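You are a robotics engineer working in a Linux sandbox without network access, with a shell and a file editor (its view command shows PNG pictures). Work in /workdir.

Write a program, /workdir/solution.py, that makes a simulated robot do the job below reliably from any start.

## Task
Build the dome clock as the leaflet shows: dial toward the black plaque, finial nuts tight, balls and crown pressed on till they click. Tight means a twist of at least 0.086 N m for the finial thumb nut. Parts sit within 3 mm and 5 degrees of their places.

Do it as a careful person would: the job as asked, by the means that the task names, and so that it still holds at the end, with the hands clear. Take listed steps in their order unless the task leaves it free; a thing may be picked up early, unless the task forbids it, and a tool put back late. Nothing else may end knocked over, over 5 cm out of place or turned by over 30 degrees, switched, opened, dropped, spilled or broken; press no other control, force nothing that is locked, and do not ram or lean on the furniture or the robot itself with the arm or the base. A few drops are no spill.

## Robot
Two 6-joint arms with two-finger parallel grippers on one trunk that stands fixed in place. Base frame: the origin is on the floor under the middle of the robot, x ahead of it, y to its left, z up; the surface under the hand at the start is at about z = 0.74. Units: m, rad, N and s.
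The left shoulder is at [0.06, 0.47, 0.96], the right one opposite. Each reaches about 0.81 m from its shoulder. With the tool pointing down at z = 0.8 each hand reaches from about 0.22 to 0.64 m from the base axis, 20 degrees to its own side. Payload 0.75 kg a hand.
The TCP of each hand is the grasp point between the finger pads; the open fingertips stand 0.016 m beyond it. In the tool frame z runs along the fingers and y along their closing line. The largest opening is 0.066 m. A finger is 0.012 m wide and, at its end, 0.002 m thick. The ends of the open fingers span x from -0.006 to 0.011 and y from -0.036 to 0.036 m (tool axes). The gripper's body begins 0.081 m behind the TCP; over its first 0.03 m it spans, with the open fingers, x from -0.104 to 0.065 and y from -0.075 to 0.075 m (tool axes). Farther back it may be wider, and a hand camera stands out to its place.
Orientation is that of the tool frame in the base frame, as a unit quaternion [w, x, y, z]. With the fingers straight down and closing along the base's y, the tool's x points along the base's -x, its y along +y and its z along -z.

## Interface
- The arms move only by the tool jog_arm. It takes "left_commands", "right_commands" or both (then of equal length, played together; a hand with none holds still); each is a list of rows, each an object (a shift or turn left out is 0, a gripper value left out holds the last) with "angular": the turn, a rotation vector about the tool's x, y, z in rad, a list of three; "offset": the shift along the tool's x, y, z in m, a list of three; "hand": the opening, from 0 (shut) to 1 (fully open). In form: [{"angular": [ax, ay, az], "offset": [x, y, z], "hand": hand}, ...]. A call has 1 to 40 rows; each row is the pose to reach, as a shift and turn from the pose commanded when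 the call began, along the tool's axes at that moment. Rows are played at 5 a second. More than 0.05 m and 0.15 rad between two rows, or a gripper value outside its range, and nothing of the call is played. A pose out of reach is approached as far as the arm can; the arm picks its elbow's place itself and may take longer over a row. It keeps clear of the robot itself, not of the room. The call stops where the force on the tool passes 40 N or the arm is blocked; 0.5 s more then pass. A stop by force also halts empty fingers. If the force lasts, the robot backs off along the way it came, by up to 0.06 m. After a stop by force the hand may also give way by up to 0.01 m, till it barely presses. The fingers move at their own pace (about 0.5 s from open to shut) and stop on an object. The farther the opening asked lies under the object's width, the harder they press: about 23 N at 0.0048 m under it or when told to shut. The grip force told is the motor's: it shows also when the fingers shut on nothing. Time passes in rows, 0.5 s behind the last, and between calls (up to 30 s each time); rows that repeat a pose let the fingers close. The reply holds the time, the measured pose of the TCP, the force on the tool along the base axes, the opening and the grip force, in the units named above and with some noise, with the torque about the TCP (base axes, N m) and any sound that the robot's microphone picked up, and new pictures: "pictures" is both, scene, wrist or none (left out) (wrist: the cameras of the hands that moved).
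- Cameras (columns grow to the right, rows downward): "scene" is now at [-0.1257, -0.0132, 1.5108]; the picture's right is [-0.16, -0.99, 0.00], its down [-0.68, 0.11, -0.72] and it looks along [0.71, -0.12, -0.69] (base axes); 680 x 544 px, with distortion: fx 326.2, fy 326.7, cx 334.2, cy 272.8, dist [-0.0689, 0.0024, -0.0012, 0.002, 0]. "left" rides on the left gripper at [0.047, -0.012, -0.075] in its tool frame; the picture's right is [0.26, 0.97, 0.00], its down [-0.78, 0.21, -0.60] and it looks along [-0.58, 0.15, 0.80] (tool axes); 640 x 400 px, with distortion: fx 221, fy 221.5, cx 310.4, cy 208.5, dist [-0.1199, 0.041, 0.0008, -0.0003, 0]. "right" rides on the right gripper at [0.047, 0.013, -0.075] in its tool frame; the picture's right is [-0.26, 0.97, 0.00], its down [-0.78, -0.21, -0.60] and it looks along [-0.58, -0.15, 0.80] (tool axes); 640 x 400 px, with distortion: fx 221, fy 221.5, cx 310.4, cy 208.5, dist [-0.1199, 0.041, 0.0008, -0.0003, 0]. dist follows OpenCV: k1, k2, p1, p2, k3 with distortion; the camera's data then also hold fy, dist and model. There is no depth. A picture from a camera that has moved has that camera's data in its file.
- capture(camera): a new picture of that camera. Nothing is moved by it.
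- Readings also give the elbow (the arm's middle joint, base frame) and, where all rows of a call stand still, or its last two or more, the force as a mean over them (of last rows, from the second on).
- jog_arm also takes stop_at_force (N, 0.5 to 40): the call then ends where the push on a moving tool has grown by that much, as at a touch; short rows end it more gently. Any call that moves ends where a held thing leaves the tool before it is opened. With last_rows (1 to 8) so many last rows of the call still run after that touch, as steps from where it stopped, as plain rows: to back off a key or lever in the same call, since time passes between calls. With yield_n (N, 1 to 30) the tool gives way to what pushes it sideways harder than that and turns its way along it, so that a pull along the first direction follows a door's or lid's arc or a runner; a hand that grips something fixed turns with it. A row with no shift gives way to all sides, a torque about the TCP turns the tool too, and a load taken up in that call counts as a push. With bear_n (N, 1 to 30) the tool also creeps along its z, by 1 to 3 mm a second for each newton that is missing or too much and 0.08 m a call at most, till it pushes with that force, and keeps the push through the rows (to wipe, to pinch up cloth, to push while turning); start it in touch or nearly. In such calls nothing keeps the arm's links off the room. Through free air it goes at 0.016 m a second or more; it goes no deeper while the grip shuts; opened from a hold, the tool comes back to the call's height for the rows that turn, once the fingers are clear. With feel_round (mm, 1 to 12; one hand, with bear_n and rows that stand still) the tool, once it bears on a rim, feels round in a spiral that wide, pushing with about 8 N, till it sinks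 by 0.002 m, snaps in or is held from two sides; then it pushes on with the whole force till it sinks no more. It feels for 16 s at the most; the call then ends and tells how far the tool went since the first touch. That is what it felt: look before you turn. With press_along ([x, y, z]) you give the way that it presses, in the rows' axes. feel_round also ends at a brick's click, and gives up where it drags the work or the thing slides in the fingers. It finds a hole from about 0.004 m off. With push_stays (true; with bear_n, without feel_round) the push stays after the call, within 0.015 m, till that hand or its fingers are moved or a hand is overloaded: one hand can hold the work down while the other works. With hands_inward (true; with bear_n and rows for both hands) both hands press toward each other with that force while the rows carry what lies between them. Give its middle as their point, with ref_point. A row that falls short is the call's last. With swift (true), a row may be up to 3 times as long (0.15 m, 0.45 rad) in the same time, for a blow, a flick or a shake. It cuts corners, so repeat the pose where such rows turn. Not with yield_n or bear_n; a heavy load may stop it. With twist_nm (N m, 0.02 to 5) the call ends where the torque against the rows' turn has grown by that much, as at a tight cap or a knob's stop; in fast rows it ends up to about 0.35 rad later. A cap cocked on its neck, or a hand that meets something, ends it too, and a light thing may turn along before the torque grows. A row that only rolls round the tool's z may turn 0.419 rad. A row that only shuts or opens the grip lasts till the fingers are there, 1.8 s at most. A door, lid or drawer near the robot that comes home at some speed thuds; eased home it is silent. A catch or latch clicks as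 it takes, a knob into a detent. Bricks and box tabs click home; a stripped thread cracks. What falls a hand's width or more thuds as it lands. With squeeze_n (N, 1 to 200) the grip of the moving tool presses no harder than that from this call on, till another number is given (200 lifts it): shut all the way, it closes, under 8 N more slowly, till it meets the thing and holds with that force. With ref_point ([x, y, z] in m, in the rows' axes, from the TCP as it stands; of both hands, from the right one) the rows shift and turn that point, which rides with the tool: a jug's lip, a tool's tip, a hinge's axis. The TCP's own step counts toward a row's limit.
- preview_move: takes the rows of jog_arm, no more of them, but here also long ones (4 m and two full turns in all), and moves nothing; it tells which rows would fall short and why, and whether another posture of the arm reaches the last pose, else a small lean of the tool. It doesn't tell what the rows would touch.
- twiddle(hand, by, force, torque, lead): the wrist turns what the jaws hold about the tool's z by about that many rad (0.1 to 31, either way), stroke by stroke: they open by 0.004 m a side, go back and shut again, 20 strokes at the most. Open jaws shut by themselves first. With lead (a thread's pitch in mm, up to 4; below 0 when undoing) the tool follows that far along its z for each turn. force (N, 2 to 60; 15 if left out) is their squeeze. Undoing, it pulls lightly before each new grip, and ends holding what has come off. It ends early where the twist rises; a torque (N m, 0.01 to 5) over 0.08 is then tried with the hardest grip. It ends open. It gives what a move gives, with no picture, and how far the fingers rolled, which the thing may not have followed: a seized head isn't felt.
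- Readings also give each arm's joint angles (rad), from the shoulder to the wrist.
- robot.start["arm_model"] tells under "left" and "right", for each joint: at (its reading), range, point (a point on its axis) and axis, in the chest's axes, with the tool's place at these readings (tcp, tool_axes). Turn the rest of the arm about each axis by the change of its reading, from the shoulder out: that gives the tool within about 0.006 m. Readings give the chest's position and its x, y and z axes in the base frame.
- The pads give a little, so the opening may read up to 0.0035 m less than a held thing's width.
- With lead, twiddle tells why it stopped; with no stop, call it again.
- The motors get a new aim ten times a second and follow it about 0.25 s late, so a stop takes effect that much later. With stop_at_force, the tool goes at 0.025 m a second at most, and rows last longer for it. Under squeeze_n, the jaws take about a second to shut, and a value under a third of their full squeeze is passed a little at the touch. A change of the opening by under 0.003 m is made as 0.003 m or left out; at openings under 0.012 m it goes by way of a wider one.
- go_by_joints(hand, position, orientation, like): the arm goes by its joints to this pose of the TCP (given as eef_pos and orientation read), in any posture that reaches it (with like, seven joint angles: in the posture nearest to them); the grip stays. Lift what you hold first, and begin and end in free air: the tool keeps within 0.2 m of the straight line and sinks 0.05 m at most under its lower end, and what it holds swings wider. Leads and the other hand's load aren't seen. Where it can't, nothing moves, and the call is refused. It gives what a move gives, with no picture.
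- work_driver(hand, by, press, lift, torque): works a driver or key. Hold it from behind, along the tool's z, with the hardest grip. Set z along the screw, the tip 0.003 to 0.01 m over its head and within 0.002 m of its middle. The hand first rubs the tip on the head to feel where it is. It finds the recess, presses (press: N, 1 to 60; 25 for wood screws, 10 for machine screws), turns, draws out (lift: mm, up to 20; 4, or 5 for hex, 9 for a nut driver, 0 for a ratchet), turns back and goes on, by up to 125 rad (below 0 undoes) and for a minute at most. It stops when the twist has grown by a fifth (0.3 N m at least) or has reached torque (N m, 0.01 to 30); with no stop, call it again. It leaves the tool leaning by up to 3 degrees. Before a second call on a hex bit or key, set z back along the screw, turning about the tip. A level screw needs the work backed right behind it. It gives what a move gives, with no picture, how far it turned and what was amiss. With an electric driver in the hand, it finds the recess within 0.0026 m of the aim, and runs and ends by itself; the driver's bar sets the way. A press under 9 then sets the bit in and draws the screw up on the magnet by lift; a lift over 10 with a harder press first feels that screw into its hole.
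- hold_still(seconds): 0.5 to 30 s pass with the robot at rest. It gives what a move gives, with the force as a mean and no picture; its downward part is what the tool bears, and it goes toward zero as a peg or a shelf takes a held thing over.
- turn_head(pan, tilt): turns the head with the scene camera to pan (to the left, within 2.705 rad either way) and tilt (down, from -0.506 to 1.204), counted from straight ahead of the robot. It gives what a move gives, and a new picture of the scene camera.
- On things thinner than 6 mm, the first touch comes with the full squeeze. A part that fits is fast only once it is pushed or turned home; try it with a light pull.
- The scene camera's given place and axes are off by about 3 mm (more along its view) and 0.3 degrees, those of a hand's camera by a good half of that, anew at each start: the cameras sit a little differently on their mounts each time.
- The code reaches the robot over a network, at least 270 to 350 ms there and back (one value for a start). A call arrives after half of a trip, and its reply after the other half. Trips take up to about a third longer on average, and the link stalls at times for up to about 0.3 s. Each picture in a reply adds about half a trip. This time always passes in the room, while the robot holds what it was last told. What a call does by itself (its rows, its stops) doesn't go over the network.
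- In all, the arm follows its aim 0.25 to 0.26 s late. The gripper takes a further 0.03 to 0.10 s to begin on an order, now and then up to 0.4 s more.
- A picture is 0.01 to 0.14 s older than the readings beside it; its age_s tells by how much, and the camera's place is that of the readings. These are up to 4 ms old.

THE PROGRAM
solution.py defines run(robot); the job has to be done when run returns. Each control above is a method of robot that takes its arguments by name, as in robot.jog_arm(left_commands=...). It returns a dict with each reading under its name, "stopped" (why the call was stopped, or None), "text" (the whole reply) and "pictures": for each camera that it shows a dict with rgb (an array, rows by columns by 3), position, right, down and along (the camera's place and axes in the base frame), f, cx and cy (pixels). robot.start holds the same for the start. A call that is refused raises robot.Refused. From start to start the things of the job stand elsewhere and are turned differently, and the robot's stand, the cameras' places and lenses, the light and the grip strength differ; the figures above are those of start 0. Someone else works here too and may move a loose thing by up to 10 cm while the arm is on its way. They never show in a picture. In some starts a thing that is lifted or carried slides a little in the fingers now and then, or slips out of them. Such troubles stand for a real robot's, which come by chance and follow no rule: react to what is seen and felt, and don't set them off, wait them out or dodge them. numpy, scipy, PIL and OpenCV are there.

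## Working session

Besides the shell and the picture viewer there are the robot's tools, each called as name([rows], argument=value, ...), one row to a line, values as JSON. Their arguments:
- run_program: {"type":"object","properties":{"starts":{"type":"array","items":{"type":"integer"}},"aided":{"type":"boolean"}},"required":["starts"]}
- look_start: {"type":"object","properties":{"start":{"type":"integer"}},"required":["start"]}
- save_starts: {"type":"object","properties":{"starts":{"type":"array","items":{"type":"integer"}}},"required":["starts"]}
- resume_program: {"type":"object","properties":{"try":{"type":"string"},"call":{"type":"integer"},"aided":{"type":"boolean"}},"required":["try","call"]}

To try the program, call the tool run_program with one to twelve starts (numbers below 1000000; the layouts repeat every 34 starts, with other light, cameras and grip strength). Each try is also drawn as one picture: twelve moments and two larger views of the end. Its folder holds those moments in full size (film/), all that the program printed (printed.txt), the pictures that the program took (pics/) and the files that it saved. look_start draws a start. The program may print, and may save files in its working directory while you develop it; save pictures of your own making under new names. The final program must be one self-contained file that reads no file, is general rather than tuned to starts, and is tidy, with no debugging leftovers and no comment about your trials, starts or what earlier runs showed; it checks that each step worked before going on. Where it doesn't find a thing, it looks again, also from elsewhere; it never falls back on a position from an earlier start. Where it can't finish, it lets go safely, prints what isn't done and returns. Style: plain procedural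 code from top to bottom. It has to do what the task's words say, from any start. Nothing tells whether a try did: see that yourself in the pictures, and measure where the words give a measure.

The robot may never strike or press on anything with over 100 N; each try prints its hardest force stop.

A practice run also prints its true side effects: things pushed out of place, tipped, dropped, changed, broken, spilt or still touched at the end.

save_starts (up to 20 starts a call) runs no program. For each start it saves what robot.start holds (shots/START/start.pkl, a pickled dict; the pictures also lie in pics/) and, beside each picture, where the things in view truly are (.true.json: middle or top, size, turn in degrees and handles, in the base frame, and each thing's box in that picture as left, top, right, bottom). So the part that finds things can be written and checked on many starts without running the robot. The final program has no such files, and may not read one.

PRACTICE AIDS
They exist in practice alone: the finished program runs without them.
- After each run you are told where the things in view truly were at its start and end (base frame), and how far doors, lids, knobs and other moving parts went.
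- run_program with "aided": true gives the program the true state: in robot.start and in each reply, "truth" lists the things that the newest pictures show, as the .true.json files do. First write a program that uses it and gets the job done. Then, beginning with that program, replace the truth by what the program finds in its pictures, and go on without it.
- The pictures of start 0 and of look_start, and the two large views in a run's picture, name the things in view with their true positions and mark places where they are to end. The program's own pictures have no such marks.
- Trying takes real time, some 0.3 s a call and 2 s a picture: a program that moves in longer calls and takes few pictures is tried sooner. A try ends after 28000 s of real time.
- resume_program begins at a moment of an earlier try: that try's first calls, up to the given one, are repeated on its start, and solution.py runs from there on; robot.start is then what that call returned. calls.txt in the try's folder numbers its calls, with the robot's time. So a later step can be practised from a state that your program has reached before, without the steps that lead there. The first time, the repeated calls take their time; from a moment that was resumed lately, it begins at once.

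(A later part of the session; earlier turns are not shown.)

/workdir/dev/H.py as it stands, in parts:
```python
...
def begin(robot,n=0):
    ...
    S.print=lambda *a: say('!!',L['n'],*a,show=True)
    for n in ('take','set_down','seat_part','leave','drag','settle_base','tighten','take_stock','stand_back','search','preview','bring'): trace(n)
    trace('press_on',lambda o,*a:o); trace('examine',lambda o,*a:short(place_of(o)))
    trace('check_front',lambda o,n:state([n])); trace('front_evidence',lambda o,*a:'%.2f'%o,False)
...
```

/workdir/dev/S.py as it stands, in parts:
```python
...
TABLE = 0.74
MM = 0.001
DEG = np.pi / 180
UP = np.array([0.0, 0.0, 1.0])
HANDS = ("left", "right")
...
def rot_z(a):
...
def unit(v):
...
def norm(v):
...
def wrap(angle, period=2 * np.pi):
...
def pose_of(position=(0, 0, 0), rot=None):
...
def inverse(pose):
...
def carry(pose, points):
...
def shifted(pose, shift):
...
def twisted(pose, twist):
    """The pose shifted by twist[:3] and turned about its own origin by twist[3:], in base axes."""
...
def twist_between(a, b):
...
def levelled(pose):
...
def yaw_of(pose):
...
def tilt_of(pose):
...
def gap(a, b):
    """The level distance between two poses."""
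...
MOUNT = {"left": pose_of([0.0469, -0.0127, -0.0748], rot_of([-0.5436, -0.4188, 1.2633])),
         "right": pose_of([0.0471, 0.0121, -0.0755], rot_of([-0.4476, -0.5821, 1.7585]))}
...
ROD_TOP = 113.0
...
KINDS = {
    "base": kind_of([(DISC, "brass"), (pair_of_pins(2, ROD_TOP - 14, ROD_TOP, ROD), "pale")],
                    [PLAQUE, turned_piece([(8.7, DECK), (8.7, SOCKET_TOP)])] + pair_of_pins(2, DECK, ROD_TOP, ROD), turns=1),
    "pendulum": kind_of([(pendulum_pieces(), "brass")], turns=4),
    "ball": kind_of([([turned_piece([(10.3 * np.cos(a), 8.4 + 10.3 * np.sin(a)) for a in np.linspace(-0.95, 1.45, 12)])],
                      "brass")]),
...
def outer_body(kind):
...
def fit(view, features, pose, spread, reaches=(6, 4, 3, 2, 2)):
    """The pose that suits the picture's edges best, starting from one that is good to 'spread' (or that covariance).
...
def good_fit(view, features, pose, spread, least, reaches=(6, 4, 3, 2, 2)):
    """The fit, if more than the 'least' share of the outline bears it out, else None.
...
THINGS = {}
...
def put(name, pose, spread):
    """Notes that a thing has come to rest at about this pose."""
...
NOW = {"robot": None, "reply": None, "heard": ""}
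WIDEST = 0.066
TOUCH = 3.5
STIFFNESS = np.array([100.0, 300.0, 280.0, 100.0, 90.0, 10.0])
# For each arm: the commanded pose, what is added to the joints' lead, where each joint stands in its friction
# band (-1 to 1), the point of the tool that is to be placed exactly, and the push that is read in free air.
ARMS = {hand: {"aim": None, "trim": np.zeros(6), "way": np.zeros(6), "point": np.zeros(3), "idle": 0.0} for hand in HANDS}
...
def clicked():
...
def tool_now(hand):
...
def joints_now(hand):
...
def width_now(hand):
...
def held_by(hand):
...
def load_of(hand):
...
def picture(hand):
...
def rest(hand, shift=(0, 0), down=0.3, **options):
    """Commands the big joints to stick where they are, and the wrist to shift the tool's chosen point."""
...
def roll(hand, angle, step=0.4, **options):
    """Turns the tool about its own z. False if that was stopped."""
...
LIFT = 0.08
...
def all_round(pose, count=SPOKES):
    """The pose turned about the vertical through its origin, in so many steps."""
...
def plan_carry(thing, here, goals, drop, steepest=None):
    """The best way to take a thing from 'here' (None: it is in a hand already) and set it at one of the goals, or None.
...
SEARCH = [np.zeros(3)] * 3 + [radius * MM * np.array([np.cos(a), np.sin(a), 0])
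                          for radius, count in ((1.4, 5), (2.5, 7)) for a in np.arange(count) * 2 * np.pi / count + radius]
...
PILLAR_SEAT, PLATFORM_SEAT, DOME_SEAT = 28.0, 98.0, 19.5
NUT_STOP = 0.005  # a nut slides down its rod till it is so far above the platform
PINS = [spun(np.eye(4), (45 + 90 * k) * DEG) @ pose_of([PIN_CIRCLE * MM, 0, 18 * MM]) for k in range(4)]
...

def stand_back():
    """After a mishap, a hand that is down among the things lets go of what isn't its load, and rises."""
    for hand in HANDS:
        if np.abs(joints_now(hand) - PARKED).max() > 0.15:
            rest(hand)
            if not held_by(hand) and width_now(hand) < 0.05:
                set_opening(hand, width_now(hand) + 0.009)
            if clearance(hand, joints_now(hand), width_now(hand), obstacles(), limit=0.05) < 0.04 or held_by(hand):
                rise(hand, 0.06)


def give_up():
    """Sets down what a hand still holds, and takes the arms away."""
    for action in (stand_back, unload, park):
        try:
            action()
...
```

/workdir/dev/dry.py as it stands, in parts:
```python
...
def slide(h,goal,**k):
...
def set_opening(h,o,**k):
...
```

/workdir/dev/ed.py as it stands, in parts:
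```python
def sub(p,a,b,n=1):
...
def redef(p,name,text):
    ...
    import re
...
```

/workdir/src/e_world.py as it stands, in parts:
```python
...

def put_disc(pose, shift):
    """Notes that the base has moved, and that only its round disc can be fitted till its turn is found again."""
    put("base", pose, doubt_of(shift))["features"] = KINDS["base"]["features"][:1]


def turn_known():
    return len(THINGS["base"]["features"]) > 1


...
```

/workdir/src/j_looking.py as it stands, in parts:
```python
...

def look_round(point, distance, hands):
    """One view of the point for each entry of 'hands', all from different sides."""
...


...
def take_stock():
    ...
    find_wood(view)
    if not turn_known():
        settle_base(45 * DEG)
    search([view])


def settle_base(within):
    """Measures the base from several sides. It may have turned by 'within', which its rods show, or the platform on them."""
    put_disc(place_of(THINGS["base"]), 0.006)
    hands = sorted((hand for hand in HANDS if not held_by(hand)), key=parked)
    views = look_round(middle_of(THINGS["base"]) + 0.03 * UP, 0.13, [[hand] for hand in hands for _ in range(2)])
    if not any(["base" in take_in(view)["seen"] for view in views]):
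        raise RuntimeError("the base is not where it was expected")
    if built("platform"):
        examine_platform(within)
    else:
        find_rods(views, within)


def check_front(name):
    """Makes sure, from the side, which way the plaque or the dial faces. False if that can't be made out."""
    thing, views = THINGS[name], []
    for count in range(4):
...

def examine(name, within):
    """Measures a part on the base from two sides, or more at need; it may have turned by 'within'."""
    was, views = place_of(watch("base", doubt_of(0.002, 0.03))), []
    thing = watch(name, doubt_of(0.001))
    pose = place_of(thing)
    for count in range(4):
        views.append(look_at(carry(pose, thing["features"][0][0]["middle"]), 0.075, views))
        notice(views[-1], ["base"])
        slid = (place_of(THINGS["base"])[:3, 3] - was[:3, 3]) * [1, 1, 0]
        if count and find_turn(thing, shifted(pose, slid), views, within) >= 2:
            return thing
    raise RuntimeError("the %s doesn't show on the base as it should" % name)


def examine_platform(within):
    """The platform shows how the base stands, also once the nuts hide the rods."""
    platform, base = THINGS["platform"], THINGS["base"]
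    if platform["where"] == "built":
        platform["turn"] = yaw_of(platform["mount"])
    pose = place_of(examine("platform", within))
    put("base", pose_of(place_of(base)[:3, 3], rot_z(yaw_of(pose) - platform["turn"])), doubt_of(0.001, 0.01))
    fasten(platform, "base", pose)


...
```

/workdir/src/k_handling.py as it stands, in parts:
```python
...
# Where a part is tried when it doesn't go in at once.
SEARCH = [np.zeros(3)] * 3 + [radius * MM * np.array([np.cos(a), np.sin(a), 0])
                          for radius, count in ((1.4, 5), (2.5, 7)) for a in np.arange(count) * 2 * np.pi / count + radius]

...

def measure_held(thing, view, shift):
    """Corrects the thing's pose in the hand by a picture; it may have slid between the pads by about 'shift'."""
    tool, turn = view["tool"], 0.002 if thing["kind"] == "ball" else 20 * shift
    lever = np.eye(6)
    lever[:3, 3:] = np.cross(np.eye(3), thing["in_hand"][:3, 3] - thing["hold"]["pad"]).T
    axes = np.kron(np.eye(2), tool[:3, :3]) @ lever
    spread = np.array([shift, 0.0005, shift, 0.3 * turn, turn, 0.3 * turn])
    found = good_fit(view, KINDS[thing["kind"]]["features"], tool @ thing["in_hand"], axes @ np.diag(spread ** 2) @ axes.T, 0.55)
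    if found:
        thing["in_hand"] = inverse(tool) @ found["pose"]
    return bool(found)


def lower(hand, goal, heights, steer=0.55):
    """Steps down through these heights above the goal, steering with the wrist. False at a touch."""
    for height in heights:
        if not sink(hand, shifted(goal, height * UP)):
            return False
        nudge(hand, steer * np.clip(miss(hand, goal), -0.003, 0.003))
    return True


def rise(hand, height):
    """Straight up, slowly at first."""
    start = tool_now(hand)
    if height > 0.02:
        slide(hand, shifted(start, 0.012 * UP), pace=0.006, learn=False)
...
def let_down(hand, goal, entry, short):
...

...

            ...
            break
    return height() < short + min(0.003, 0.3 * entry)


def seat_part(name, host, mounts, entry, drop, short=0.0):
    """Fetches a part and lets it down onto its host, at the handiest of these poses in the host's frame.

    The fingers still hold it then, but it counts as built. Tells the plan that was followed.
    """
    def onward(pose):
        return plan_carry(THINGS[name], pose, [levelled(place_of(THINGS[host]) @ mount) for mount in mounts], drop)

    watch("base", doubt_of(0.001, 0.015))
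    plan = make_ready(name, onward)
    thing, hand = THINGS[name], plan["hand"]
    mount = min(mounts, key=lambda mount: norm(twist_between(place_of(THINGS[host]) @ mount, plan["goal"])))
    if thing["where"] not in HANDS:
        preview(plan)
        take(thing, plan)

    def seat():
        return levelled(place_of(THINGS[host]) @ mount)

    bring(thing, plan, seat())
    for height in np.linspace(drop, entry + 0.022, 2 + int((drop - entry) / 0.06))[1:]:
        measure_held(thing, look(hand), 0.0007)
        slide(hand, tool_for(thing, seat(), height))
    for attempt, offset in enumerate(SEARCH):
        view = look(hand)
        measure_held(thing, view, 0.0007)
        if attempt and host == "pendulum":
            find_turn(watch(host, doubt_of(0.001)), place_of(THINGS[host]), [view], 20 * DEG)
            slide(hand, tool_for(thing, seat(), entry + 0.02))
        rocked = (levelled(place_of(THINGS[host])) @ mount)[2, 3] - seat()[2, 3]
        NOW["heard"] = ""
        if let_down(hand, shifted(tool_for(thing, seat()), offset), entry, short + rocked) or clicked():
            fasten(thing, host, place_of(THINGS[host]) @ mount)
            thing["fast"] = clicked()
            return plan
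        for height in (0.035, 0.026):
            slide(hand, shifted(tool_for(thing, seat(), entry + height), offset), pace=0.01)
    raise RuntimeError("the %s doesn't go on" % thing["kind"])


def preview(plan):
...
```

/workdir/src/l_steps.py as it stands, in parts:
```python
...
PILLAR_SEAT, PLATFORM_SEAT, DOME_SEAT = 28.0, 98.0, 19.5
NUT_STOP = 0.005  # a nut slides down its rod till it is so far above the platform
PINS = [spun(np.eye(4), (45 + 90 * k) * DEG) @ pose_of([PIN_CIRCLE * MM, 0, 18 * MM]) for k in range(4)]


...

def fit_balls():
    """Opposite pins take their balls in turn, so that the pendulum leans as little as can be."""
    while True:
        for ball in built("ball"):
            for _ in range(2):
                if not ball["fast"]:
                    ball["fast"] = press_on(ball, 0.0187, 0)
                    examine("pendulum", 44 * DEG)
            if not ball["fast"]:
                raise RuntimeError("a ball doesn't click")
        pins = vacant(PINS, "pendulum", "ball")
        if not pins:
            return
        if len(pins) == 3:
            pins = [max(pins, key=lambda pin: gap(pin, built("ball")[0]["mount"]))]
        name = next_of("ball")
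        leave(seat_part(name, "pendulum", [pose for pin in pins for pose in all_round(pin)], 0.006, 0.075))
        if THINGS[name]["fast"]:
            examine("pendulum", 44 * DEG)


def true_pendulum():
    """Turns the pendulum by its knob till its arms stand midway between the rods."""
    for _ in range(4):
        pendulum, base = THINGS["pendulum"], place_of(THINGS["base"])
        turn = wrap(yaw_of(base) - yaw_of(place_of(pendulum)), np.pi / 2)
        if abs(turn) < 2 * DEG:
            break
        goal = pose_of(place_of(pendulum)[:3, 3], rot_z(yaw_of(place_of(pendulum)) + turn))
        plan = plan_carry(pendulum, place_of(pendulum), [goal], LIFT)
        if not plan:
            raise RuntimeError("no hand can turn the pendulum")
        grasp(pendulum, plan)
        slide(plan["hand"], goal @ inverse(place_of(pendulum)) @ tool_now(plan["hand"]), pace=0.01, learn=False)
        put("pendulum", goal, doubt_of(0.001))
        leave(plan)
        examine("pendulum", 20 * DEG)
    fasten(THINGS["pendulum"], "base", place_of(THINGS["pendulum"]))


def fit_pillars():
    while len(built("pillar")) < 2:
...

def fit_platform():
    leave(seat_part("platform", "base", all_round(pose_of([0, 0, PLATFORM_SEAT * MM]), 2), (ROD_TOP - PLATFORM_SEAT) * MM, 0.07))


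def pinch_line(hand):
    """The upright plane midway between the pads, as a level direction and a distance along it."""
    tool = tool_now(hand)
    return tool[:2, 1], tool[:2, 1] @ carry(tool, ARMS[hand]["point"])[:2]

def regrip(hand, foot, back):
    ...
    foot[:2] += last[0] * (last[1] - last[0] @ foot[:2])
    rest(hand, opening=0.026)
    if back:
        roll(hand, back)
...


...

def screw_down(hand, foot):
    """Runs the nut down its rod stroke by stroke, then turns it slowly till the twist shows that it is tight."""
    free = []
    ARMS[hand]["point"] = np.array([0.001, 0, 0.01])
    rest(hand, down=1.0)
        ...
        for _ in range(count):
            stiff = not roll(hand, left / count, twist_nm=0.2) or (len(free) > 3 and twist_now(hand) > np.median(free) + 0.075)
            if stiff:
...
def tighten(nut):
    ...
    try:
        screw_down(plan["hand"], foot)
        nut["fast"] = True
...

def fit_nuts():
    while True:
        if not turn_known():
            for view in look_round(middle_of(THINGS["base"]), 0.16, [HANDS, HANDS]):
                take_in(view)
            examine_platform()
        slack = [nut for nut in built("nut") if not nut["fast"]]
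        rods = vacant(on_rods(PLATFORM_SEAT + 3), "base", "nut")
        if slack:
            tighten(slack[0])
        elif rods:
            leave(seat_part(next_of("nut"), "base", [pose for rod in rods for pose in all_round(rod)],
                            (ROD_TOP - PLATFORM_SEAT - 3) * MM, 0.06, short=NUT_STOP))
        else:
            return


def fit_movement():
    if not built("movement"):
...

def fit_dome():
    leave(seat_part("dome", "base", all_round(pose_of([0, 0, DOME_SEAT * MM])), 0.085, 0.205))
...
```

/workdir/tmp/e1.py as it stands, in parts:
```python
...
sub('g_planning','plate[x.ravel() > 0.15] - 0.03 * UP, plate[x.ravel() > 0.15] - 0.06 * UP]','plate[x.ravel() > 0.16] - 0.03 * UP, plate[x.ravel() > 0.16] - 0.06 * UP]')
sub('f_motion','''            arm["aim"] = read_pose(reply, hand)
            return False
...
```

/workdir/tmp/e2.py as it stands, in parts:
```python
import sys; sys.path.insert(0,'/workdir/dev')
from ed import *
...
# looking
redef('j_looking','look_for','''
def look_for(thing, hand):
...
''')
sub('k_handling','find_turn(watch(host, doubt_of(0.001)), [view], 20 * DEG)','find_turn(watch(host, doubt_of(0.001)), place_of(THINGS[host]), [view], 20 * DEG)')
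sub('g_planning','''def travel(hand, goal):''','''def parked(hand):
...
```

```bash
cd /workdir; cat > tmp/e3.py <<'E'
import sys; sys.path.insert(0,'/workdir/dev')
from ed import *
sub('j_looking','''    if platform["where"] == "built":
        platform["turn"] = yaw_of(platform["mount"])
    pose = place_of(examine("platform", within))
    put("base", pose_of(place_of(base)[:3, 3], rot_z(yaw_of(pose) - platform["turn"])), doubt_of(0.001, 0.01))
''','''    platform["where"] = "built"
    pose = place_of(examine("platform", within))
    put("base", pose_of(place_of(base)[:3, 3], rot_z(yaw_of(pose) - yaw_of(platform["mount"]))), doubt_of(0.001, 0.01))
''')
redef('e_world','put_disc','''
def put_disc(pose, shift):
    """Notes that the base has moved with all that is on it; only its round disc is fitted till its turn is found again."""
    for thing in THINGS.values():
        if thing["where"] == "watched":
            fasten(thing, "base", place_of(thing))
    put("base", pose, doubt_of(shift))["features"] = KINDS["base"]["features"][:1]
''')
sub('j_looking','''    if not turn_known():
        settle_base(45 * DEG)
    search''','''    if built("pendulum") or not turn_known():
        settle_base(60 * DEG)
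    search''')
redef('j_looking','settle_base','''
def settle_base(within):
    """Measures the base from several sides. It may have turned by 'within', which its rods show, or the platform on them."""
    put_disc(place_of(THINGS["base"]), 0.006)
    views, free = [], [hand for hand in HANDS if not held_by(hand)]
    for hand in sorted(free * 2, key=lambda hand: (parked(hand), hand)):
        place = viewpoint(middle_of(THINGS["base"]) + 0.03 * UP, 0.13, views, [hand])
        if place:
            views.append(look_from(*place))
    if not any(["base" in take_in(view)["seen"] for view in views]):
        raise RuntimeError("the base is not where it was expected")
    if built("platform"):
        examine_platform(within)
    else:
        find_rods(views, within)
''')
redef('j_looking','look_round','')
redef('j_looking','look_at','''
def look_at(point, distance, earlier=(), side=None):
    place = viewpoint(point, distance, earlier, HANDS, side)
    if not place:
        raise RuntimeError("no hand can get a look there")
    return look_from(*place)
''')
redef('k_handling','measure_held','''
def measure_held(thing, view, shift):
    """Corrects the thing's pose in the hand by a picture.

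    It is taken to be within about 'shift' of where it was, unless it clearly shows to have slid farther between the pads.
    """
    kind, tool = thing["kind"], view["tool"]
    pose, features, lever = tool @ thing["in_hand"], KINDS[kind]["features"], np.eye(6)
    lever[:3, 3:] = np.cross(np.eye(3), thing["in_hand"][:3, 3] - thing["hold"]["pad"]).T
    axes = np.kron(np.eye(2), tool[:3, :3]) @ lever

    def spread(shift, turn):
        return axes @ np.diag(np.array([shift, 0.0005, shift, min(0.3 * turn, 0.006), turn, min(0.3 * turn, 0.006)]) ** 2) @ axes.T

    near = spread(shift, 0.002 if kind in ("ball", "dome") else 20 * shift)
    found = good_fit(view, features, pose, near, 0.55)
    if not found:
        turns = np.array([0] if kind == "ball" else [-0.12, 0, 0.12])
        starts = [twisted(pose, axes @ [x, 0, z, 0, turn, 0]) for x, z, turn in product((-0.003, 0, 0.003), (-0.003, 0, 0.003), turns)]
        fits = [good_fit(view, features, start, spread(0.0015, 0.002 + 0.4 * turns.max()), 0.65, (7, 5, 3, 2)) for start in starts]
        least = 0.15 + fit(view, [(body, "any") for body, _ in features], pose, near)["share"]
        found = max((found for found in fits if found and found["share"] > least), key=lambda found: found["share"], default=None)
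    if found:
        thing["in_hand"] = inverse(tool) @ found["pose"]
    return bool(found)
''')
E
python tmp/e3.py; cat > tmp/t6.py <<'E'
import sys,time; sys.path.insert(0,'/workdir/dev')
from data import *
import collections
C=collections.Counter()
for run in sys.argv[1:]:
  k=0
  for v in views(run,60,1100):
    held=[(n,x) for n,x in v['things'].items() if x[1]==v['camera']]
    if not held: continue
    name,(kind,w,p)=held[0]
    ih=inverse(v['tool'])@p
    th={'kind':kind,'in_hand':ih.copy(),'hold':{'pad':np.array([.005,0,GRIPS[kind][1]/1000+.001])}}
    near=good_fit(v,KINDS[kind]['features'],p,doubt_of(.0007,.003,.003,.0007),.55)
    C[kind,'all']+=1
    if near: continue
    k+=1
    if k>25: continue
    t=time.time(); ok=measure_held(th,v,0.0007); C[kind,'nolocal']+=1
    if ok:
        top=[0,0,GRIPS[kind][0]/1000]; d=carry(th['in_hand'],top)-carry(ih,top); a=twist_between(ih,th['in_hand'])[3:]/DEG
        print(run[-3:],v['n'],kind,np.round(d*1e3,1),np.round(a,1),'%.1fs'%(time.time()-t))
print(sorted(C.items()))
E
(python tmp/t6.py 036_start214 036_start210 036_start215 036_start211 > tmp/o1.txt &  python tmp/t6.py 036_start216 036_start213 036_start218 036_start217 > tmp/o2.txt; wait); cat tmp/o1.txt tmp/o2.txt
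```

```text
214 174 ball [ 2.6 -0.   1.5] [ 0. -0. -0.] 0.1s
214 178 ball [3.7 0.3 1. ] [-0.  0.  0.] 0.1s
214 180 ball [2.8 0.3 2.5] [ 0.  0. -0.] 0.1s
214 182 ball [3.2 0.2 2.6] [ 0. -0.  0.] 0.1s
214 191 ball [3.9 0.3 0.4] [-0.  0.  0.] 0.1s
214 199 ball [3.7 0.2 0.8] [-0. -0.  0.] 0.1s
214 206 ball [3.1 0.3 2.2] [-0.  0.  0.] 0.1s
214 215 ball [ 4.3  0.1 -0.7] [0. 0. 0.] 0.1s
214 226 ball [ 3.7 -0.   0.7] [0. 0. 0.] 0.1s
214 236 ball [3.8 0.1 0.5] [-0. -0.  0.] 0.1s
214 245 ball [ 3.5 -0.1  0.5] [ 0.  0. -0.] 0.1s
214 254 ball [4.1 0.2 0.4] [-0. -0.  0.] 0.1s
214 265 ball [3.9 0.1 0.1] [ 0. -0.  0.] 0.1s
214 276 ball [3.5 0.  0.4] [ 0. -0.  0.] 0.1s
214 286 ball [4.5 0.3 0.6] [-0.  0.  0.] 0.1s
214 295 ball [3.6 0.2 0. ] [-0.  0.  0.] 0.1s
214 304 ball [ 4.1  0.2 -0. ] [-0. -0.  0.] 0.1s
214 313 ball [ 3.6  0.1 -0. ] [-0. -0.  0.] 0.1s
214 329 ball [3.4 0.1 1.1] [ 0. -0.  0.] 0.1s
214 331 ball [4.7 0.6 0.1] [ 0. -0.  0.] 0.1s
214 333 ball [ 4.5  0.3 -0.2] [ 0. -0.  0.] 0.1s
214 342 ball [ 4.6 -0.  -1.6] [0. 0. 0.] 0.1s
210 199 ball [ 3.5 -0.2 -1.4] [-0. -0.  0.] 0.1s
210 573 nut [-2.5 -0.4  2.3] [-0.   7.8  0. ] 0.2s
210 946 movement [-2.   0.1  3.3] [-0.   1.2 -0.2] 0.2s
210 948 movement [-1.5  0.1  3.4] [-0.1  1.4 -0.1] 0.3s
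210 950 movement [-1.4  0.1  3.4] [-0.1  1.7 -0.1] 0.2s
210 958 movement [-1.6  0.3  3.7] [-0.   1.6 -0.2] 0.2s
210 967 movement [-1.6  0.1  3.6] [-0.   1.5 -0.2] 0.2s
210 976 movement [-1.5  0.   3.4] [ 0.   1.7 -0.2] 0.3s
210 984 movement [-1.6  0.1  3.3] [-0.   1.4 -0.1] 0.3s
210 992 movement [-1.9  0.1  3.7] [ 0.   1.2 -0.2] 0.2s
215 65 nut [-1.6 -0.2 -0.2] [0. 1. 0.] 0.2s
215 590 nut [-2.2 -0.2  3.3] [ 0.   0.6 -0. ] 0.2s
211 603 platform [ 0.  -0.1  0.1] [ 0.  -0.7  0.3] 0.0s
211 611 platform [-0.2 -0.4  3.2] [-0.   1.1 -0. ] 0.4s
211 663 platform [ 0.3 -0.2  1.4] [ 0.1 -1.9  0.1] 0.4s
211 671 platform [-0.4  0.1  3.3] [ 0.1 -1.5 -0.6] 0.4s
211 707 platform [-1.9  0.   2.6] [-0.   6.5  0.1] 0.4s
211 776 platform [-0.1  0.4  0.1] [0.1 6.5 0.1] 0.4s
211 813 platform [-0.4  0.3  0.7] [0.1 7.  0.1] 0.4s
211 823 platform [-0.1  0.1  0. ] [ 0.1  4.7 -0.1] 0.4s
211 843 platform [ 0.3  0.3 -0.1] [-0.  -7.9 -0.2] 0.4s
211 954 platform [-0.1 -0.  -0. ] [ 0.  -1.1 -0. ] 0.0s
[(('ball', 'all'), 84), (('ball', 'nolocal'), 24), (('crown', 'all'), 6), (('dome', 'all'), 8), (('movement', 'all'), 17), (('movement', 'nolocal'), 8), (('nut', 'all'), 29), (('nut', 'nolocal'), 3), (('pendulum', 'all'), 18), (('pendulum', 'nolocal'), 3), (('pillar', 'all'), 18), (('platform', 'all'), 66), (('platform', 'nolocal'), 10)]Traceback (most recent call last):
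  File "/workdir/tmp/t6.py", line 7, in <module>
    for v in views(run,60,1100):
             ~~~~~^^^^^^^^^^^^^
  File "/workdir/dev/data.py", line 20, in views
    v=view_at(R,n); v['truth']=r.get('truth'); S.NOW['reply']=r
  File "/workdir/dev/H.py", line 104, in view_at
    for c,e in r['errors'].items(): S.ERRORS[c]=e.copy()
                                    ^^^^^^^^
AttributeError: module 'S' has no attribute 'ERRORS'
```

```bash
cd /workdir; cat > tmp/t7.py <<'E'
import sys,time; sys.path.insert(0,'/workdir/dev')
from data import *
ims=[];lab=[]
gf=S.good_fit; last={}
def spy(*a,**k):
    f=gf(*a,**k)
    if f: last.setdefault('f',[]).append(f)
    return f
S.good_fit=spy
for run,ns in (('036_start210',(199,573,946,976)),('036_start215',(65,590)),('036_start211',(611,707,776,843)),('036_start214',(174,215))):
  for v in views(run,min(ns),max(ns)):
    if v['n'] not in ns: continue
    name,(kind,w,p)=[(n,x) for n,x in v['things'].items() if x[1]==v['camera']][0]
    ih=inverse(v['tool'])@p; last.clear()
    th={'kind':kind,'in_hand':ih.copy(),'hold':{'pad':np.array([.005,0,GRIPS[kind][1]/1000+.001])}}
    measure_held(th,v,0.0007); q=v['tool']@th['in_hand']; b=max(last['f'],key=lambda f:f['share'])
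    T=[t for t in v['truth'] if NAMES.get(t['name'])==kind and norm(np.array(t['centre'])-carry(p,KINDS[kind]['solid']['middle']))<.02]
    print(run[-3:],v['n'],kind,'share %.2f count %d'%(b['share'],b['count']),'local any %.2f'%fit(v,[(x,'any') for x,_ in KINDS[kind]['features']],p,doubt_of(.0007,.01,.01,.0007))['share'],'tilt was %.1f new %.1f true'%(tilt_of(p)/DEG,tilt_of(q)/DEG),[t['tilt'] for t in T])
    ims.append(show(v,carry(p,KINDS[kind]['solid']['middle']),1.3*outer_body(kind)['radius'],[(outer_body(kind),q)],300,up=-v['tool'][:3,0],gain=1.2,step=4)); lab.append(f'{run[-3:]} {v["n"]}')
sheet(ims,4,'/workdir/tmp/v.png',lab)
E
python tmp/t7.py
```

```text
210 199 ball share 0.92 count 72 local any 0.33 tilt was 0.2 new 0.2 true [1]
210 573 nut share 0.91 count 32 local any 0.42 tilt was 89.6 new 81.8 true [87]
210 946 movement share 0.88 count 84 local any 0.63 tilt was 0.8 new 0.8 true [1]
210 976 movement share 0.93 count 88 local any 0.71 tilt was 0.4 new 1.3 true [0]
215 65 nut share 0.86 count 38 local any 0.50 tilt was 89.8 new 88.8 true [90]
215 590 nut share 0.88 count 30 local any 0.63 tilt was 0.5 new 0.1 true [0]
211 611 platform share 0.78 count 163 local any 0.64 tilt was 0.5 new 1.1 true [0]
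211 707 platform share 0.79 count 170 local any 0.50 tilt was 0.2 new 6.6 true [8]
211 776 platform share 0.89 count 188 local any 0.44 tilt was 0.5 new 7.0 true [8]
211 843 platform share 0.75 count 164 local any 0.46 tilt was 0.3 new 8.2 true [8]
214 174 ball share 0.81 count 75 local any 0.38 tilt was 0.6 new 0.6 true [8]
214 215 ball share 0.99 count 91 local any 0.37 tilt was 0.5 new 0.5 true [10]
```

View /workdir/tmp/v.png

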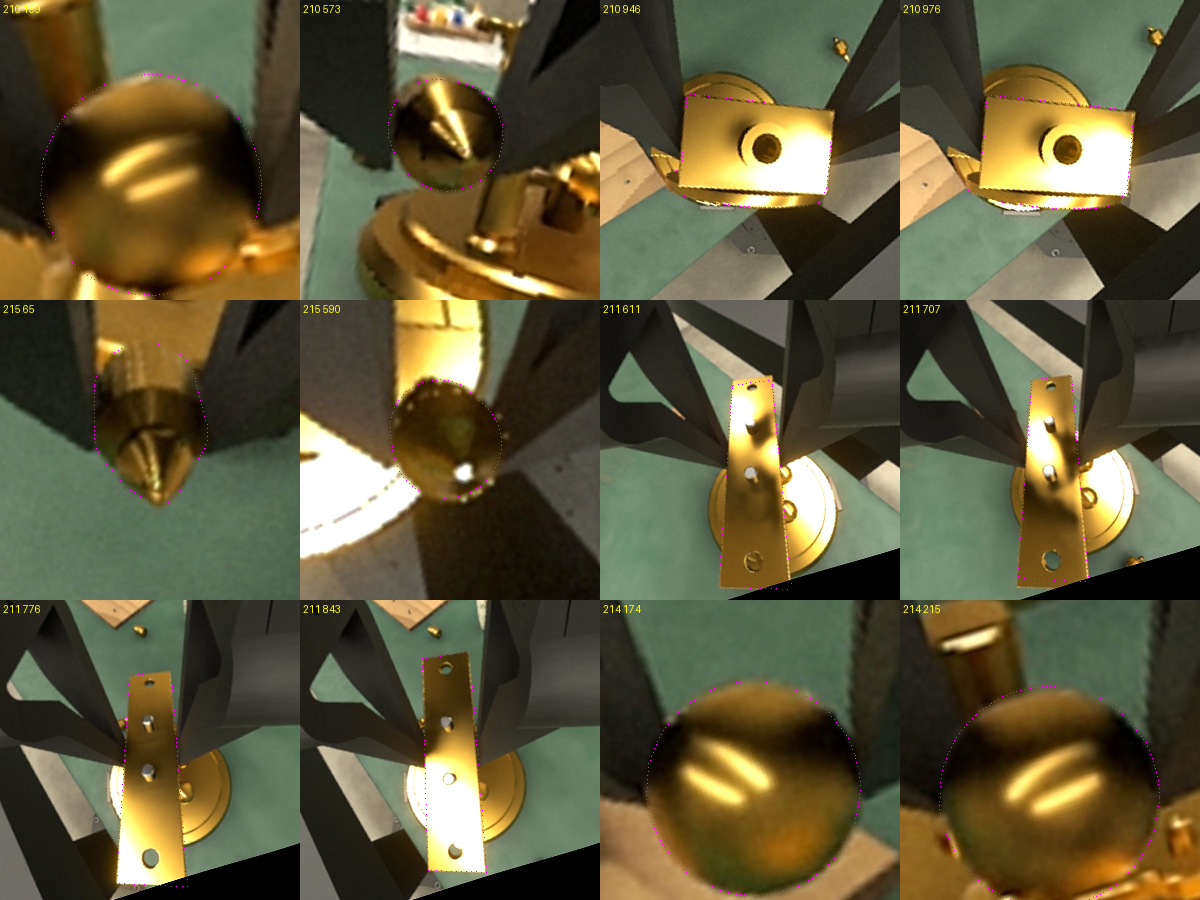

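```bash
cd /workdir; cat > tmp/e4.py <<'E'
import sys; sys.path.insert(0,'/workdir/dev')
from ed import *
redef('k_handling','measure_held','''
def measure_held(thing, view, shift):
    """Corrects the thing's pose in the hand by a picture.

    It is taken to be within about 'shift' of where it was, unless it clearly shows to have slid farther between the pads.
    """
    kind, tool = thing["kind"], view["tool"]
    pose, features, lever = tool @ thing["in_hand"], KINDS[kind]["features"], np.eye(6)
    lever[:3, 3:] = np.cross(np.eye(3), thing["in_hand"][:3, 3] - thing["hold"]["pad"]).T
    axes = np.kron(np.eye(2), tool[:3, :3]) @ lever

    def spread(shift, turn):
        sideways = min(0.3 * turn, 0.006)
        return axes @ np.diag(np.array([shift, 0.0005, shift, sideways, turn, sideways]) ** 2) @ axes.T

    near = spread(shift, 0.002 if kind in ("ball", "dome") else 20 * shift)
    found = good_fit(view, features, pose, near, 0.55)
    if not found:
        across = unit(np.cross(thing["hold"]["pad"] - MOUNT[view["camera"]][:3, 3], [0, 1, 0]))
        turns = np.array([0] if kind == "ball" else [-0.12, 0, 0.12])
        starts = [twisted(pose, axes @ np.r_[slip * across, 0, turn, 0]) for slip in np.arange(-5, 6, 2.5) * MM for turn in turns]
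        fits = [good_fit(view, features, start, spread(0.0015, 0.002 + 0.4 * turns.max()), 0.65, (7, 5, 3, 2)) for start in starts]
        least = 0.12 + fit(view, [(body, "any") for body, _ in features], pose, near)["share"]
        found = max((found for found in fits if found and found["share"] > least), key=lambda found: found["share"], default=None)
    if found:
        thing["in_hand"] = inverse(tool) @ found["pose"]
    return bool(found)
''')
sub('k_handling','''SEARCH = [np.zeros(3)] * 3 + [radius * MM * np.array([np.cos(a), np.sin(a), 0])
                          for radius, count in ((1.4, 5), (2.5, 7)) for a in np.arange(count) * 2 * np.pi / count + radius]''',
'''SEARCH = [np.zeros(3)] * 3 + [radius * MM * np.array([np.cos(a), np.sin(a), 0])
                              for radius, count in ((1.4, 5), (2.5, 5)) for a in np.arange(count) * 2 * np.pi / count + radius]''')
sub('k_handling','return height() < short + min(0.003, 0.3 * entry)','return height() < short + min(0.3 * entry, 0.0025 + 0.04 * entry)')
redef('k_handling','seat_part','''
def seat_part(name, host, mounts, entry, drop, short=0.0):
    """Fetches a part and lets it down onto its host, at the handiest of these poses in the host's frame.

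    The fingers still hold it then, but it counts as built. Tells the plan that was followed.
    """
    def onward(pose):
        return plan_carry(THINGS[name], pose, [levelled(place_of(THINGS[host]) @ mount) for mount in mounts], drop)

    watch("base", doubt_of(0.001, 0.015))
    plan = make_ready(name, onward)
    thing, hand = THINGS[name], plan["hand"]
    mount = min(mounts, key=lambda mount: norm(twist_between(place_of(THINGS[host]) @ mount, plan["goal"])))
    if thing["where"] not in HANDS:
        preview(plan)
        take(thing, plan)

    def seat():
        return levelled(place_of(THINGS[host]) @ mount)

    bring(thing, plan, seat())
    for height in np.linspace(drop, entry + 0.022, 2 + int((drop - entry) / 0.06))[1:]:
        measure_held(thing, look(hand), 0.0007)
        slide(hand, tool_for(thing, seat(), height))
    for attempt, offset in enumerate(SEARCH):
        was, view = tool_for(thing, seat()), look(hand)
        measure_held(thing, view, 0.0007)
        if attempt and host == "pendulum":
            find_turn(watch(host, doubt_of(0.001)), place_of(THINGS[host]), [view], 20 * DEG)
        if norm(twist_between(was, tool_for(thing, seat())) * [1, 1, 0, 0.1, 0.1, 0.1]) > 0.002:
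            for height in (0.032, 0.022):
                slide(hand, shifted(tool_for(thing, seat(), entry + height), offset), pace=0.01)
        rocked = (levelled(place_of(THINGS[host])) @ mount)[2, 3] - seat()[2, 3]
        NOW["heard"] = ""
        if let_down(hand, shifted(tool_for(thing, seat()), offset), entry, short + rocked) or clicked():
            fasten(thing, host, place_of(THINGS[host]) @ mount)
            thing["fast"] = clicked()
            return plan
        for height in (0.035, 0.026):
            slide(hand, shifted(tool_for(thing, seat(), entry + height), offset), pace=0.01)
        if host != "pendulum":
            watch(host, doubt_of(0.0007, 0.012))
    slide(hand, tool_for(thing, seat(), drop))
    put_away(thing)
    raise RuntimeError("the %s doesn't go on" % thing["kind"])
''')
redef('j_looking','examine','''
def examine(name, within):
    """Measures a part on the base from two sides, or more at need; it may have turned by 'within'."""
    was, views = place_of(watch("base", doubt_of(0.002, 0.03))), []
    thing = watch(name, doubt_of(0.001))
    pose = place_of(thing)
    for count in range(4):
        views.append(look_at(carry(pose, thing["features"][0][0]["middle"]), 0.075, views))
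        notice(views[-1], ["base"])
        slid = (place_of(THINGS["base"])[:3, 3] - was[:3, 3]) * [1, 1, 0]
        if count and find_turn(thing, shifted(pose, slid), views, within) >= 2:
            return thing
    fasten(thing, "base", place_of(THINGS["base"]) @ inverse(was) @ pose)
    raise RuntimeError("the %s doesn't show on the base as it should" % name)
''')
redef('j_looking','examine_platform','''
def examine_top(within):
    """The platform, or the movement on it, shows how the base stands, also once the nuts hide the rods."""
    top, base = THINGS["movement" if built("movement") else "platform"], THINGS["base"]
    turn = yaw_of(place_of(top)) - yaw_of(place_of(base))
    pose = place_of(examine(top["name"], within))
    put("base", pose_of(place_of(base)[:3, 3], rot_z(yaw_of(pose) - turn)), doubt_of(0.001, 0.01))
    fasten(top, "base", pose)
''')
sub('j_looking','        examine_platform(within)','        examine_top(within)')
sub('j_looking','''    if built("pendulum") or not turn_known():''','''    if built("pendulum") and not built("dome") or not turn_known():''')
redef('l_steps','fit_balls','''
def fit_balls():
    """Opposite pins take their balls in turn, so that the pendulum leans as little as can be."""
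    if THINGS["pendulum"]["where"] != "watched":
        examine("pendulum", 44 * DEG)
    while True:
        for ball in built("ball"):
            press_ball(ball)
        pins = vacant(PINS, "pendulum", "ball")
        if not pins:
            return
        if len(pins) == 3:
            pins = [max(pins, key=lambda pin: gap(pin, built("ball")[0]["mount"]))]
        name = next_of("ball")
        leave(seat_part(name, "pendulum", [pose for pin in pins for pose in all_round(pin)], 0.006, 0.075))
        if THINGS[name]["fast"]:
            examine("pendulum", 44 * DEG)
''')
sub('l_steps','''def fit_balls():''','''def press_ball(ball):
    for _ in range(3):
        if ball["fast"]:
            return
        ball["fast"] = press_on(ball, 0.0187, 0)
        examine("pendulum", 44 * DEG)
        if not ball["fast"] and not sits(ball):
            lose(ball)
            raise RuntimeError("a ball has come off its pin")
    if not ball["fast"]:
        raise RuntimeError("a ball doesn't click")


def fit_balls():''')
redef('l_steps','true_pendulum','''
def true_pendulum():
    """Turns the pendulum by its knob till its arms stand midway between the rods."""
    for _ in range(5):
        settle_base(25 * DEG)
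        pendulum = examine("pendulum", 20 * DEG)
        turn = wrap(yaw_of(place_of(THINGS["base"])) - yaw_of(place_of(pendulum)), np.pi / 2)
        if abs(turn) < 2 * DEG:
            fasten(pendulum, "base", place_of(pendulum))
            return
        goal = pose_of(place_of(pendulum)[:3, 3], rot_z(yaw_of(place_of(pendulum)) + turn))
        plan = plan_carry(pendulum, place_of(pendulum), [goal], LIFT)
        if not plan:
            raise RuntimeError("no hand can turn the pendulum")
        grasp(pendulum, plan)
        slide(plan["hand"], goal @ inverse(place_of(pendulum)) @ tool_now(plan["hand"]), pace=0.01, learn=False)
        fasten(pendulum, "base", goal)
        leave(plan)
    raise RuntimeError("the pendulum doesn't stay as it is turned")
''')
redef('l_steps','fit_platform','''
def fit_platform():
    if not built("platform"):
        settle_base(15 * DEG)
        seats = all_round(pose_of([0, 0, PLATFORM_SEAT * MM]), 2)
        leave(seat_part("platform", "base", seats, (ROD_TOP - PLATFORM_SEAT) * MM, 0.07))
    examine_top(12 * DEG)
''')
redef('l_steps','regrip','''
def hover(hand, foot, shift=(0, 0), least=-2.0, **options):
    """Rests the arm over the nut whose foot is to end there, making up for what the hand has sunk or risen."""
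    high = tool_now(hand)[2, 3] - foot[2] - NUT_HOLD
    rest(hand, shift, np.clip(high / 0.003, least, 0.7), **options)


def regrip(hand, foot, back):
    """Opens, rolls back and shuts on the nut again. Each grip tells more of where its foot is, which is corrected."""
    last = pinch_line(hand)
    foot[:2] += last[0] * (last[1] - last[0] @ foot[:2])
    hover(hand, foot, opening=0.026)
    if back:
        roll(hand, back)
    for attempt in range(3):
        if attempt:
            set_opening(hand, 0.026)
        for _ in range(4):
            off, high = foot - carry(tool_now(hand), ARMS[hand]["point"]), tool_now(hand)[2, 3] - foot[2] - NUT_HOLD
            if norm(off[:2]) < 0.001 and -0.0025 < high < 0.003:
                break
            hover(hand, foot, off)
        set_opening(hand, 0)
        if not 0.011 < width_now(hand) < 0.019:
            raise RuntimeError("the fingers have lost the nut")
        line = pinch_line(hand)
        if abs(np.linalg.det([last[0], line[0]])) > 0.5:
            foot[:2] = np.linalg.solve([last[0], line[0]], [last[1], line[1]])
        else:
            foot[:2] += line[0] * (line[1] - line[0] @ foot[:2])
        if abs(carry(inverse(tool_now(hand)), foot + 0.0105 * UP)[0] - ARMS[hand]["point"][0]) < 0.0017:
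            break
    hover(hand, foot, least=-0.3)
''')
sub('l_steps','''NUT_STOP = 0.005  # a nut slides down its rod till it is so far above the platform
''','''NUT_STOP = 0.005  # a nut slides down its rod till it is so far above the platform
NUT_HOLD = 0.0215  # the TCP's height above the platform while a nut is turned
''')
sub('l_steps','''def screw_down(hand, foot):
    """Runs the nut down its rod stroke by stroke, then turns it slowly till the twist shows that it is tight."""
    free = []
''','''def screw_down(hand, foot, free):
    """Runs the nut down its rod stroke by stroke, then turns it slowly till the twist shows that it is tight.

    The twists that are read while it runs free are gathered in 'free'.
    """
''')
sub('l_steps','''(len(free) > 3 and twist_now(hand) > np.median(free) + 0.075)''','''twist_now(hand) > np.median(free) + 0.075''')
sub('l_steps','''                    rest(hand, opening=0.026)
                    return''','''                    hover(hand, foot, opening=0.026)
                    return''')
sub('l_steps','screw_down(plan["hand"], foot)','screw_down(plan["hand"], foot, nut.setdefault("free", [WRIST_DRAG] * 3))')
sub('f_motion','TOUCH = 3.5\n','TOUCH = 3.5\nWRIST_DRAG = 0.06  # about the twist that is read while the wrist rolls unhindered\n')
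redef('l_steps','fit_nuts','''
def fit_nuts():
    while True:
        slack = [nut for nut in built("nut") if not nut["fast"]]
        rods = vacant(on_rods(PLATFORM_SEAT + 3), "base", "nut")
        if slack and not sits(slack[0], (NUT_STOP, NUT_STOP / 2, 0)):
            lose(slack[0])
            raise RuntimeError("a nut isn't on its rod")
        if slack:
            tighten(slack[0])
            settle_base(32 * DEG)
        elif rods:
            leave(seat_part(next_of("nut"), "base", [pose for rod in rods for pose in all_round(rod)],
                            (ROD_TOP - PLATFORM_SEAT - 3) * MM, 0.06, short=NUT_STOP))
            examine_top(8 * DEG)
        else:
            return
''')
redef('l_steps','fit_dome','''
def dome_is_home():
    """Measures the dome by its knob, and tells whether that stands where it does on a dome that is all the way down."""
    base = watch("base", doubt_of(0.002))
    dome = put("dome", place_of(THINGS["dome"]), doubt_of(0.005, height=0.004))
    views = []
    try:
        for _ in range(3):
            views.append(look_at(middle_of(dome), 0.1, views))
        seen = sum("dome" in notice(view, ["base", "dome"]) for view in views)
    finally:
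        fasten(dome, "base", place_of(dome))
    if seen < 2:
        raise RuntimeError("the dome doesn't show on the base")
    return gap(place_of(dome), place_of(base)) < 0.006 and dome["mount"][2, 3] < DOME_SEAT * MM + 0.0035


def fit_dome():
    seats = all_round(pose_of([0, 0, DOME_SEAT * MM]))
    if not built("dome"):
        watch("base", doubt_of(0.003, 0.03))
        close_views([middle_of(THINGS["base"])], 0.16, 2)
        leave(seat_part("dome", "base", seats, 0.085, 0.205))
    for offset in SEARCH:
        if dome_is_home():
            return
        dome = THINGS["dome"]
        seat = pose_of(carry(place_of(THINGS["base"]), DOME_SEAT * MM * UP), place_of(dome)[:3, :3])
        plan = plan_carry(dome, place_of(dome), [seat], LIFT)
        if not plan:
            break
        grasp(dome, plan)
        goal = shifted(seat @ inverse(place_of(dome)) @ tool_now(plan["hand"]), offset)
        rise(plan["hand"], 0.015)
        slide(plan["hand"], shifted(goal, 0.025 * UP), pace=0.005)
        let_down(plan["hand"], goal, 0.008, 0.0)
        fasten(dome, "base", seat)
        leave(plan)
    raise RuntimeError("the dome doesn't go all the way down")
''')
redef('m_run','stand_back','''
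def stand_back():
    """After a mishap, a hand that is down among the things lets go of what isn't its load, and rises clear of them."""
    for hand in HANDS:
        if not parked(hand):
            rest(hand)
            if not held_by(hand) and width_now(hand) < 0.05:
                set_opening(hand, width_now(hand) + 0.009)
            for _ in range(6):
                room = clearance(hand, joints_now(hand), width_now(hand), obstacles(), load_of(hand), 0.03)
                low = room < 0.025 or tool_now(hand)[2, 3] < TABLE + 0.07
                if not low or not joints_along(hand, [shifted(tool_now(hand), 0.04 * UP)], joints_now(hand)):
                    break
                rise(hand, 0.04)
''')
E
python tmp/e4.py; sed -i "s/    trace('press_on'/    trace('sits',lambda o,*a:o,False); trace('dome_is_home',lambda o:f\"{o} {short(S.THINGS['dome']['mount'])}\",False)\n    trace('press_on'/" dev/H.py; cat dev/dry.py
```

```text
"""kinematic dry run: dry.py layouts... (no vision, no physics)"""
import sys,time,traceback; sys.path.insert(0,'/workdir/dev'); sys.path.insert(0,'/workdir/tmp')
from du import *
import S
V='-v' in sys.argv
Q={}; W={}; C={'t':0,'want':None}; EV=[]
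class Robot:
    class Refused(Exception): pass
S.NOW['robot']=Robot
def reply():
    r={'stopped':None,'text':''}
    for h in HANDS:
        p=tool_at(h,Q[h]); x,y,z,w=Rotation.from_matrix(p[:3,:3]).as_quat()
        r.update({h+'_eef_pos':p[:3,3],h+'_orientation':[w,x,y,z],h+'_joint angles':np.insert(Q[h],2,0),h+'_gripper_width':W[h],h+'_wrist_force':[0,0,0],h+'_wrist_torque':[0,0,0]})
    S.NOW['reply']=r; return r
def check(h):
    th=held_by(h)
def slide(h,goal,**k):
    st=tool_now(h)
    for s in np.linspace(0,1,6)[1:]:
        q=true_joints(h,between(st,goal,s),Q[h])
        if q is None: raise RuntimeError('slide out of reach')
        if (q<JOINT_LOW).any() or (q>JOINT_HIGH).any(): raise RuntimeError('slide joint limit')
        Q[h]=q
    reply(); C['t']+=1.8; return True
def swing(h,q,splits=2): C['t']+=3; Q[h]=np.array(q); reply(); return True
def set_opening(h,o,**k):
    W[h]=o if o>0 or C['want'] is None else C['want']; C['want']=None if o==0 else C['want']; reply(); C['t']+=1.5
def picture(h):
    C['t']+=1.3; return {'pose':tool_now(h)@MOUNT[h],'seen':list(THINGS),'camera':h}
reach0=S.reach_for
def reach_for(t,plan):
    reach0(t,plan); C['want']=plan['width']
    EV.append(f"take {t['name']} {plan['hand'][0]} lean{tilt_of(plan['take']['tool']@FLIP)/DEG:.0f} c{plan['cost']:.1f}")
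sd0=S.set_down
def set_down(t,plan): EV.append(f"  down {np.round(plan['goal'][:2,3],2)} tilt{tilt_of(plan['goal'])/DEG:.0f}"); sd0(t,plan)
drag0=S.drag
def drag(plan):
    a=place_of(THINGS['base']); drag0(plan); b=place_of(THINGS['base']); EV.append(f"  drag {np.round(a[:2,3],2)} {yaw_of(a)/DEG:.0f} -> {np.round(b[:2,3],2)} {yaw_of(b)/DEG:.0f}")
def press(h,g,f,**k): S.NOW['heard']='snap'; return True
def screw(h,f): C['t']+=70; set_opening(h,.026)
def ft(thing,views,within): return 2
def sink(h,g): return slide(h,g)
for k,f in dict(slide=slide,swing=swing,set_opening=set_opening,picture=picture,look=picture,look_for=lambda t,h:True,take_in=lambda v:v,notice=lambda v,n=None:list(THINGS),measure_held=lambda *a:True,
  sink=sink,let_down=lambda h,g,e,s:slide(h,shifted(g,s*UP)),nudge=lambda *a:None,rest=lambda *a,**k:True,press=press,screw_down=screw,find_turn=ft,find_rods=lambda v,w:put('base',place_of(THINGS['base']),doubt_of(.001)),
  front_evidence=lambda *a:1.,reach_for=reach_for,set_down=set_down,drag=drag,take_stock=lambda:None).items(): setattr(S,k,f)
def layout(i):
    st=pickle.load(open(f'/workdir/shots/{i}/start.pkl','rb'))
    map_room(view_of(st,'scene')); ROOM['reserved']=np.zeros((0,3)); LOST.clear()
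    seed(truth(i))
    for h in HANDS: Q[h]=PARKED.copy(); W[h]=WIDEST
    reply()
if __name__=='__main__':
  for i in [int(a) for a in sys.argv[1:] if a[0]!='-']:
    layout(i); C['t']=0; EV.clear(); t0=time.time(); times=[]; res='ok'
    for title,step in S.STEPS[1:]:
        t1=time.time()
        try: step()
        except RuntimeError as e: res=f'FAIL {title}: {e}'; break
        except Exception: res=traceback.format_exc(); break
        times.append(round(time.time()-t1))
    b=place_of(THINGS['base'])
    print(i,res,'sim %.0f'%C['t'],'cpu',times,'downs',sum('down' in e for e in EV),'drags',sum('drag' in e for e in EV),'maxc',max([float(e.split(' c')[-1]) for e in EV if e.startswith('take')]+[0]),np.round(b[:2,3],2),round(yaw_of(b)/DEG),flush=True)
    if V: print('   '+'; '.join(EV))
```

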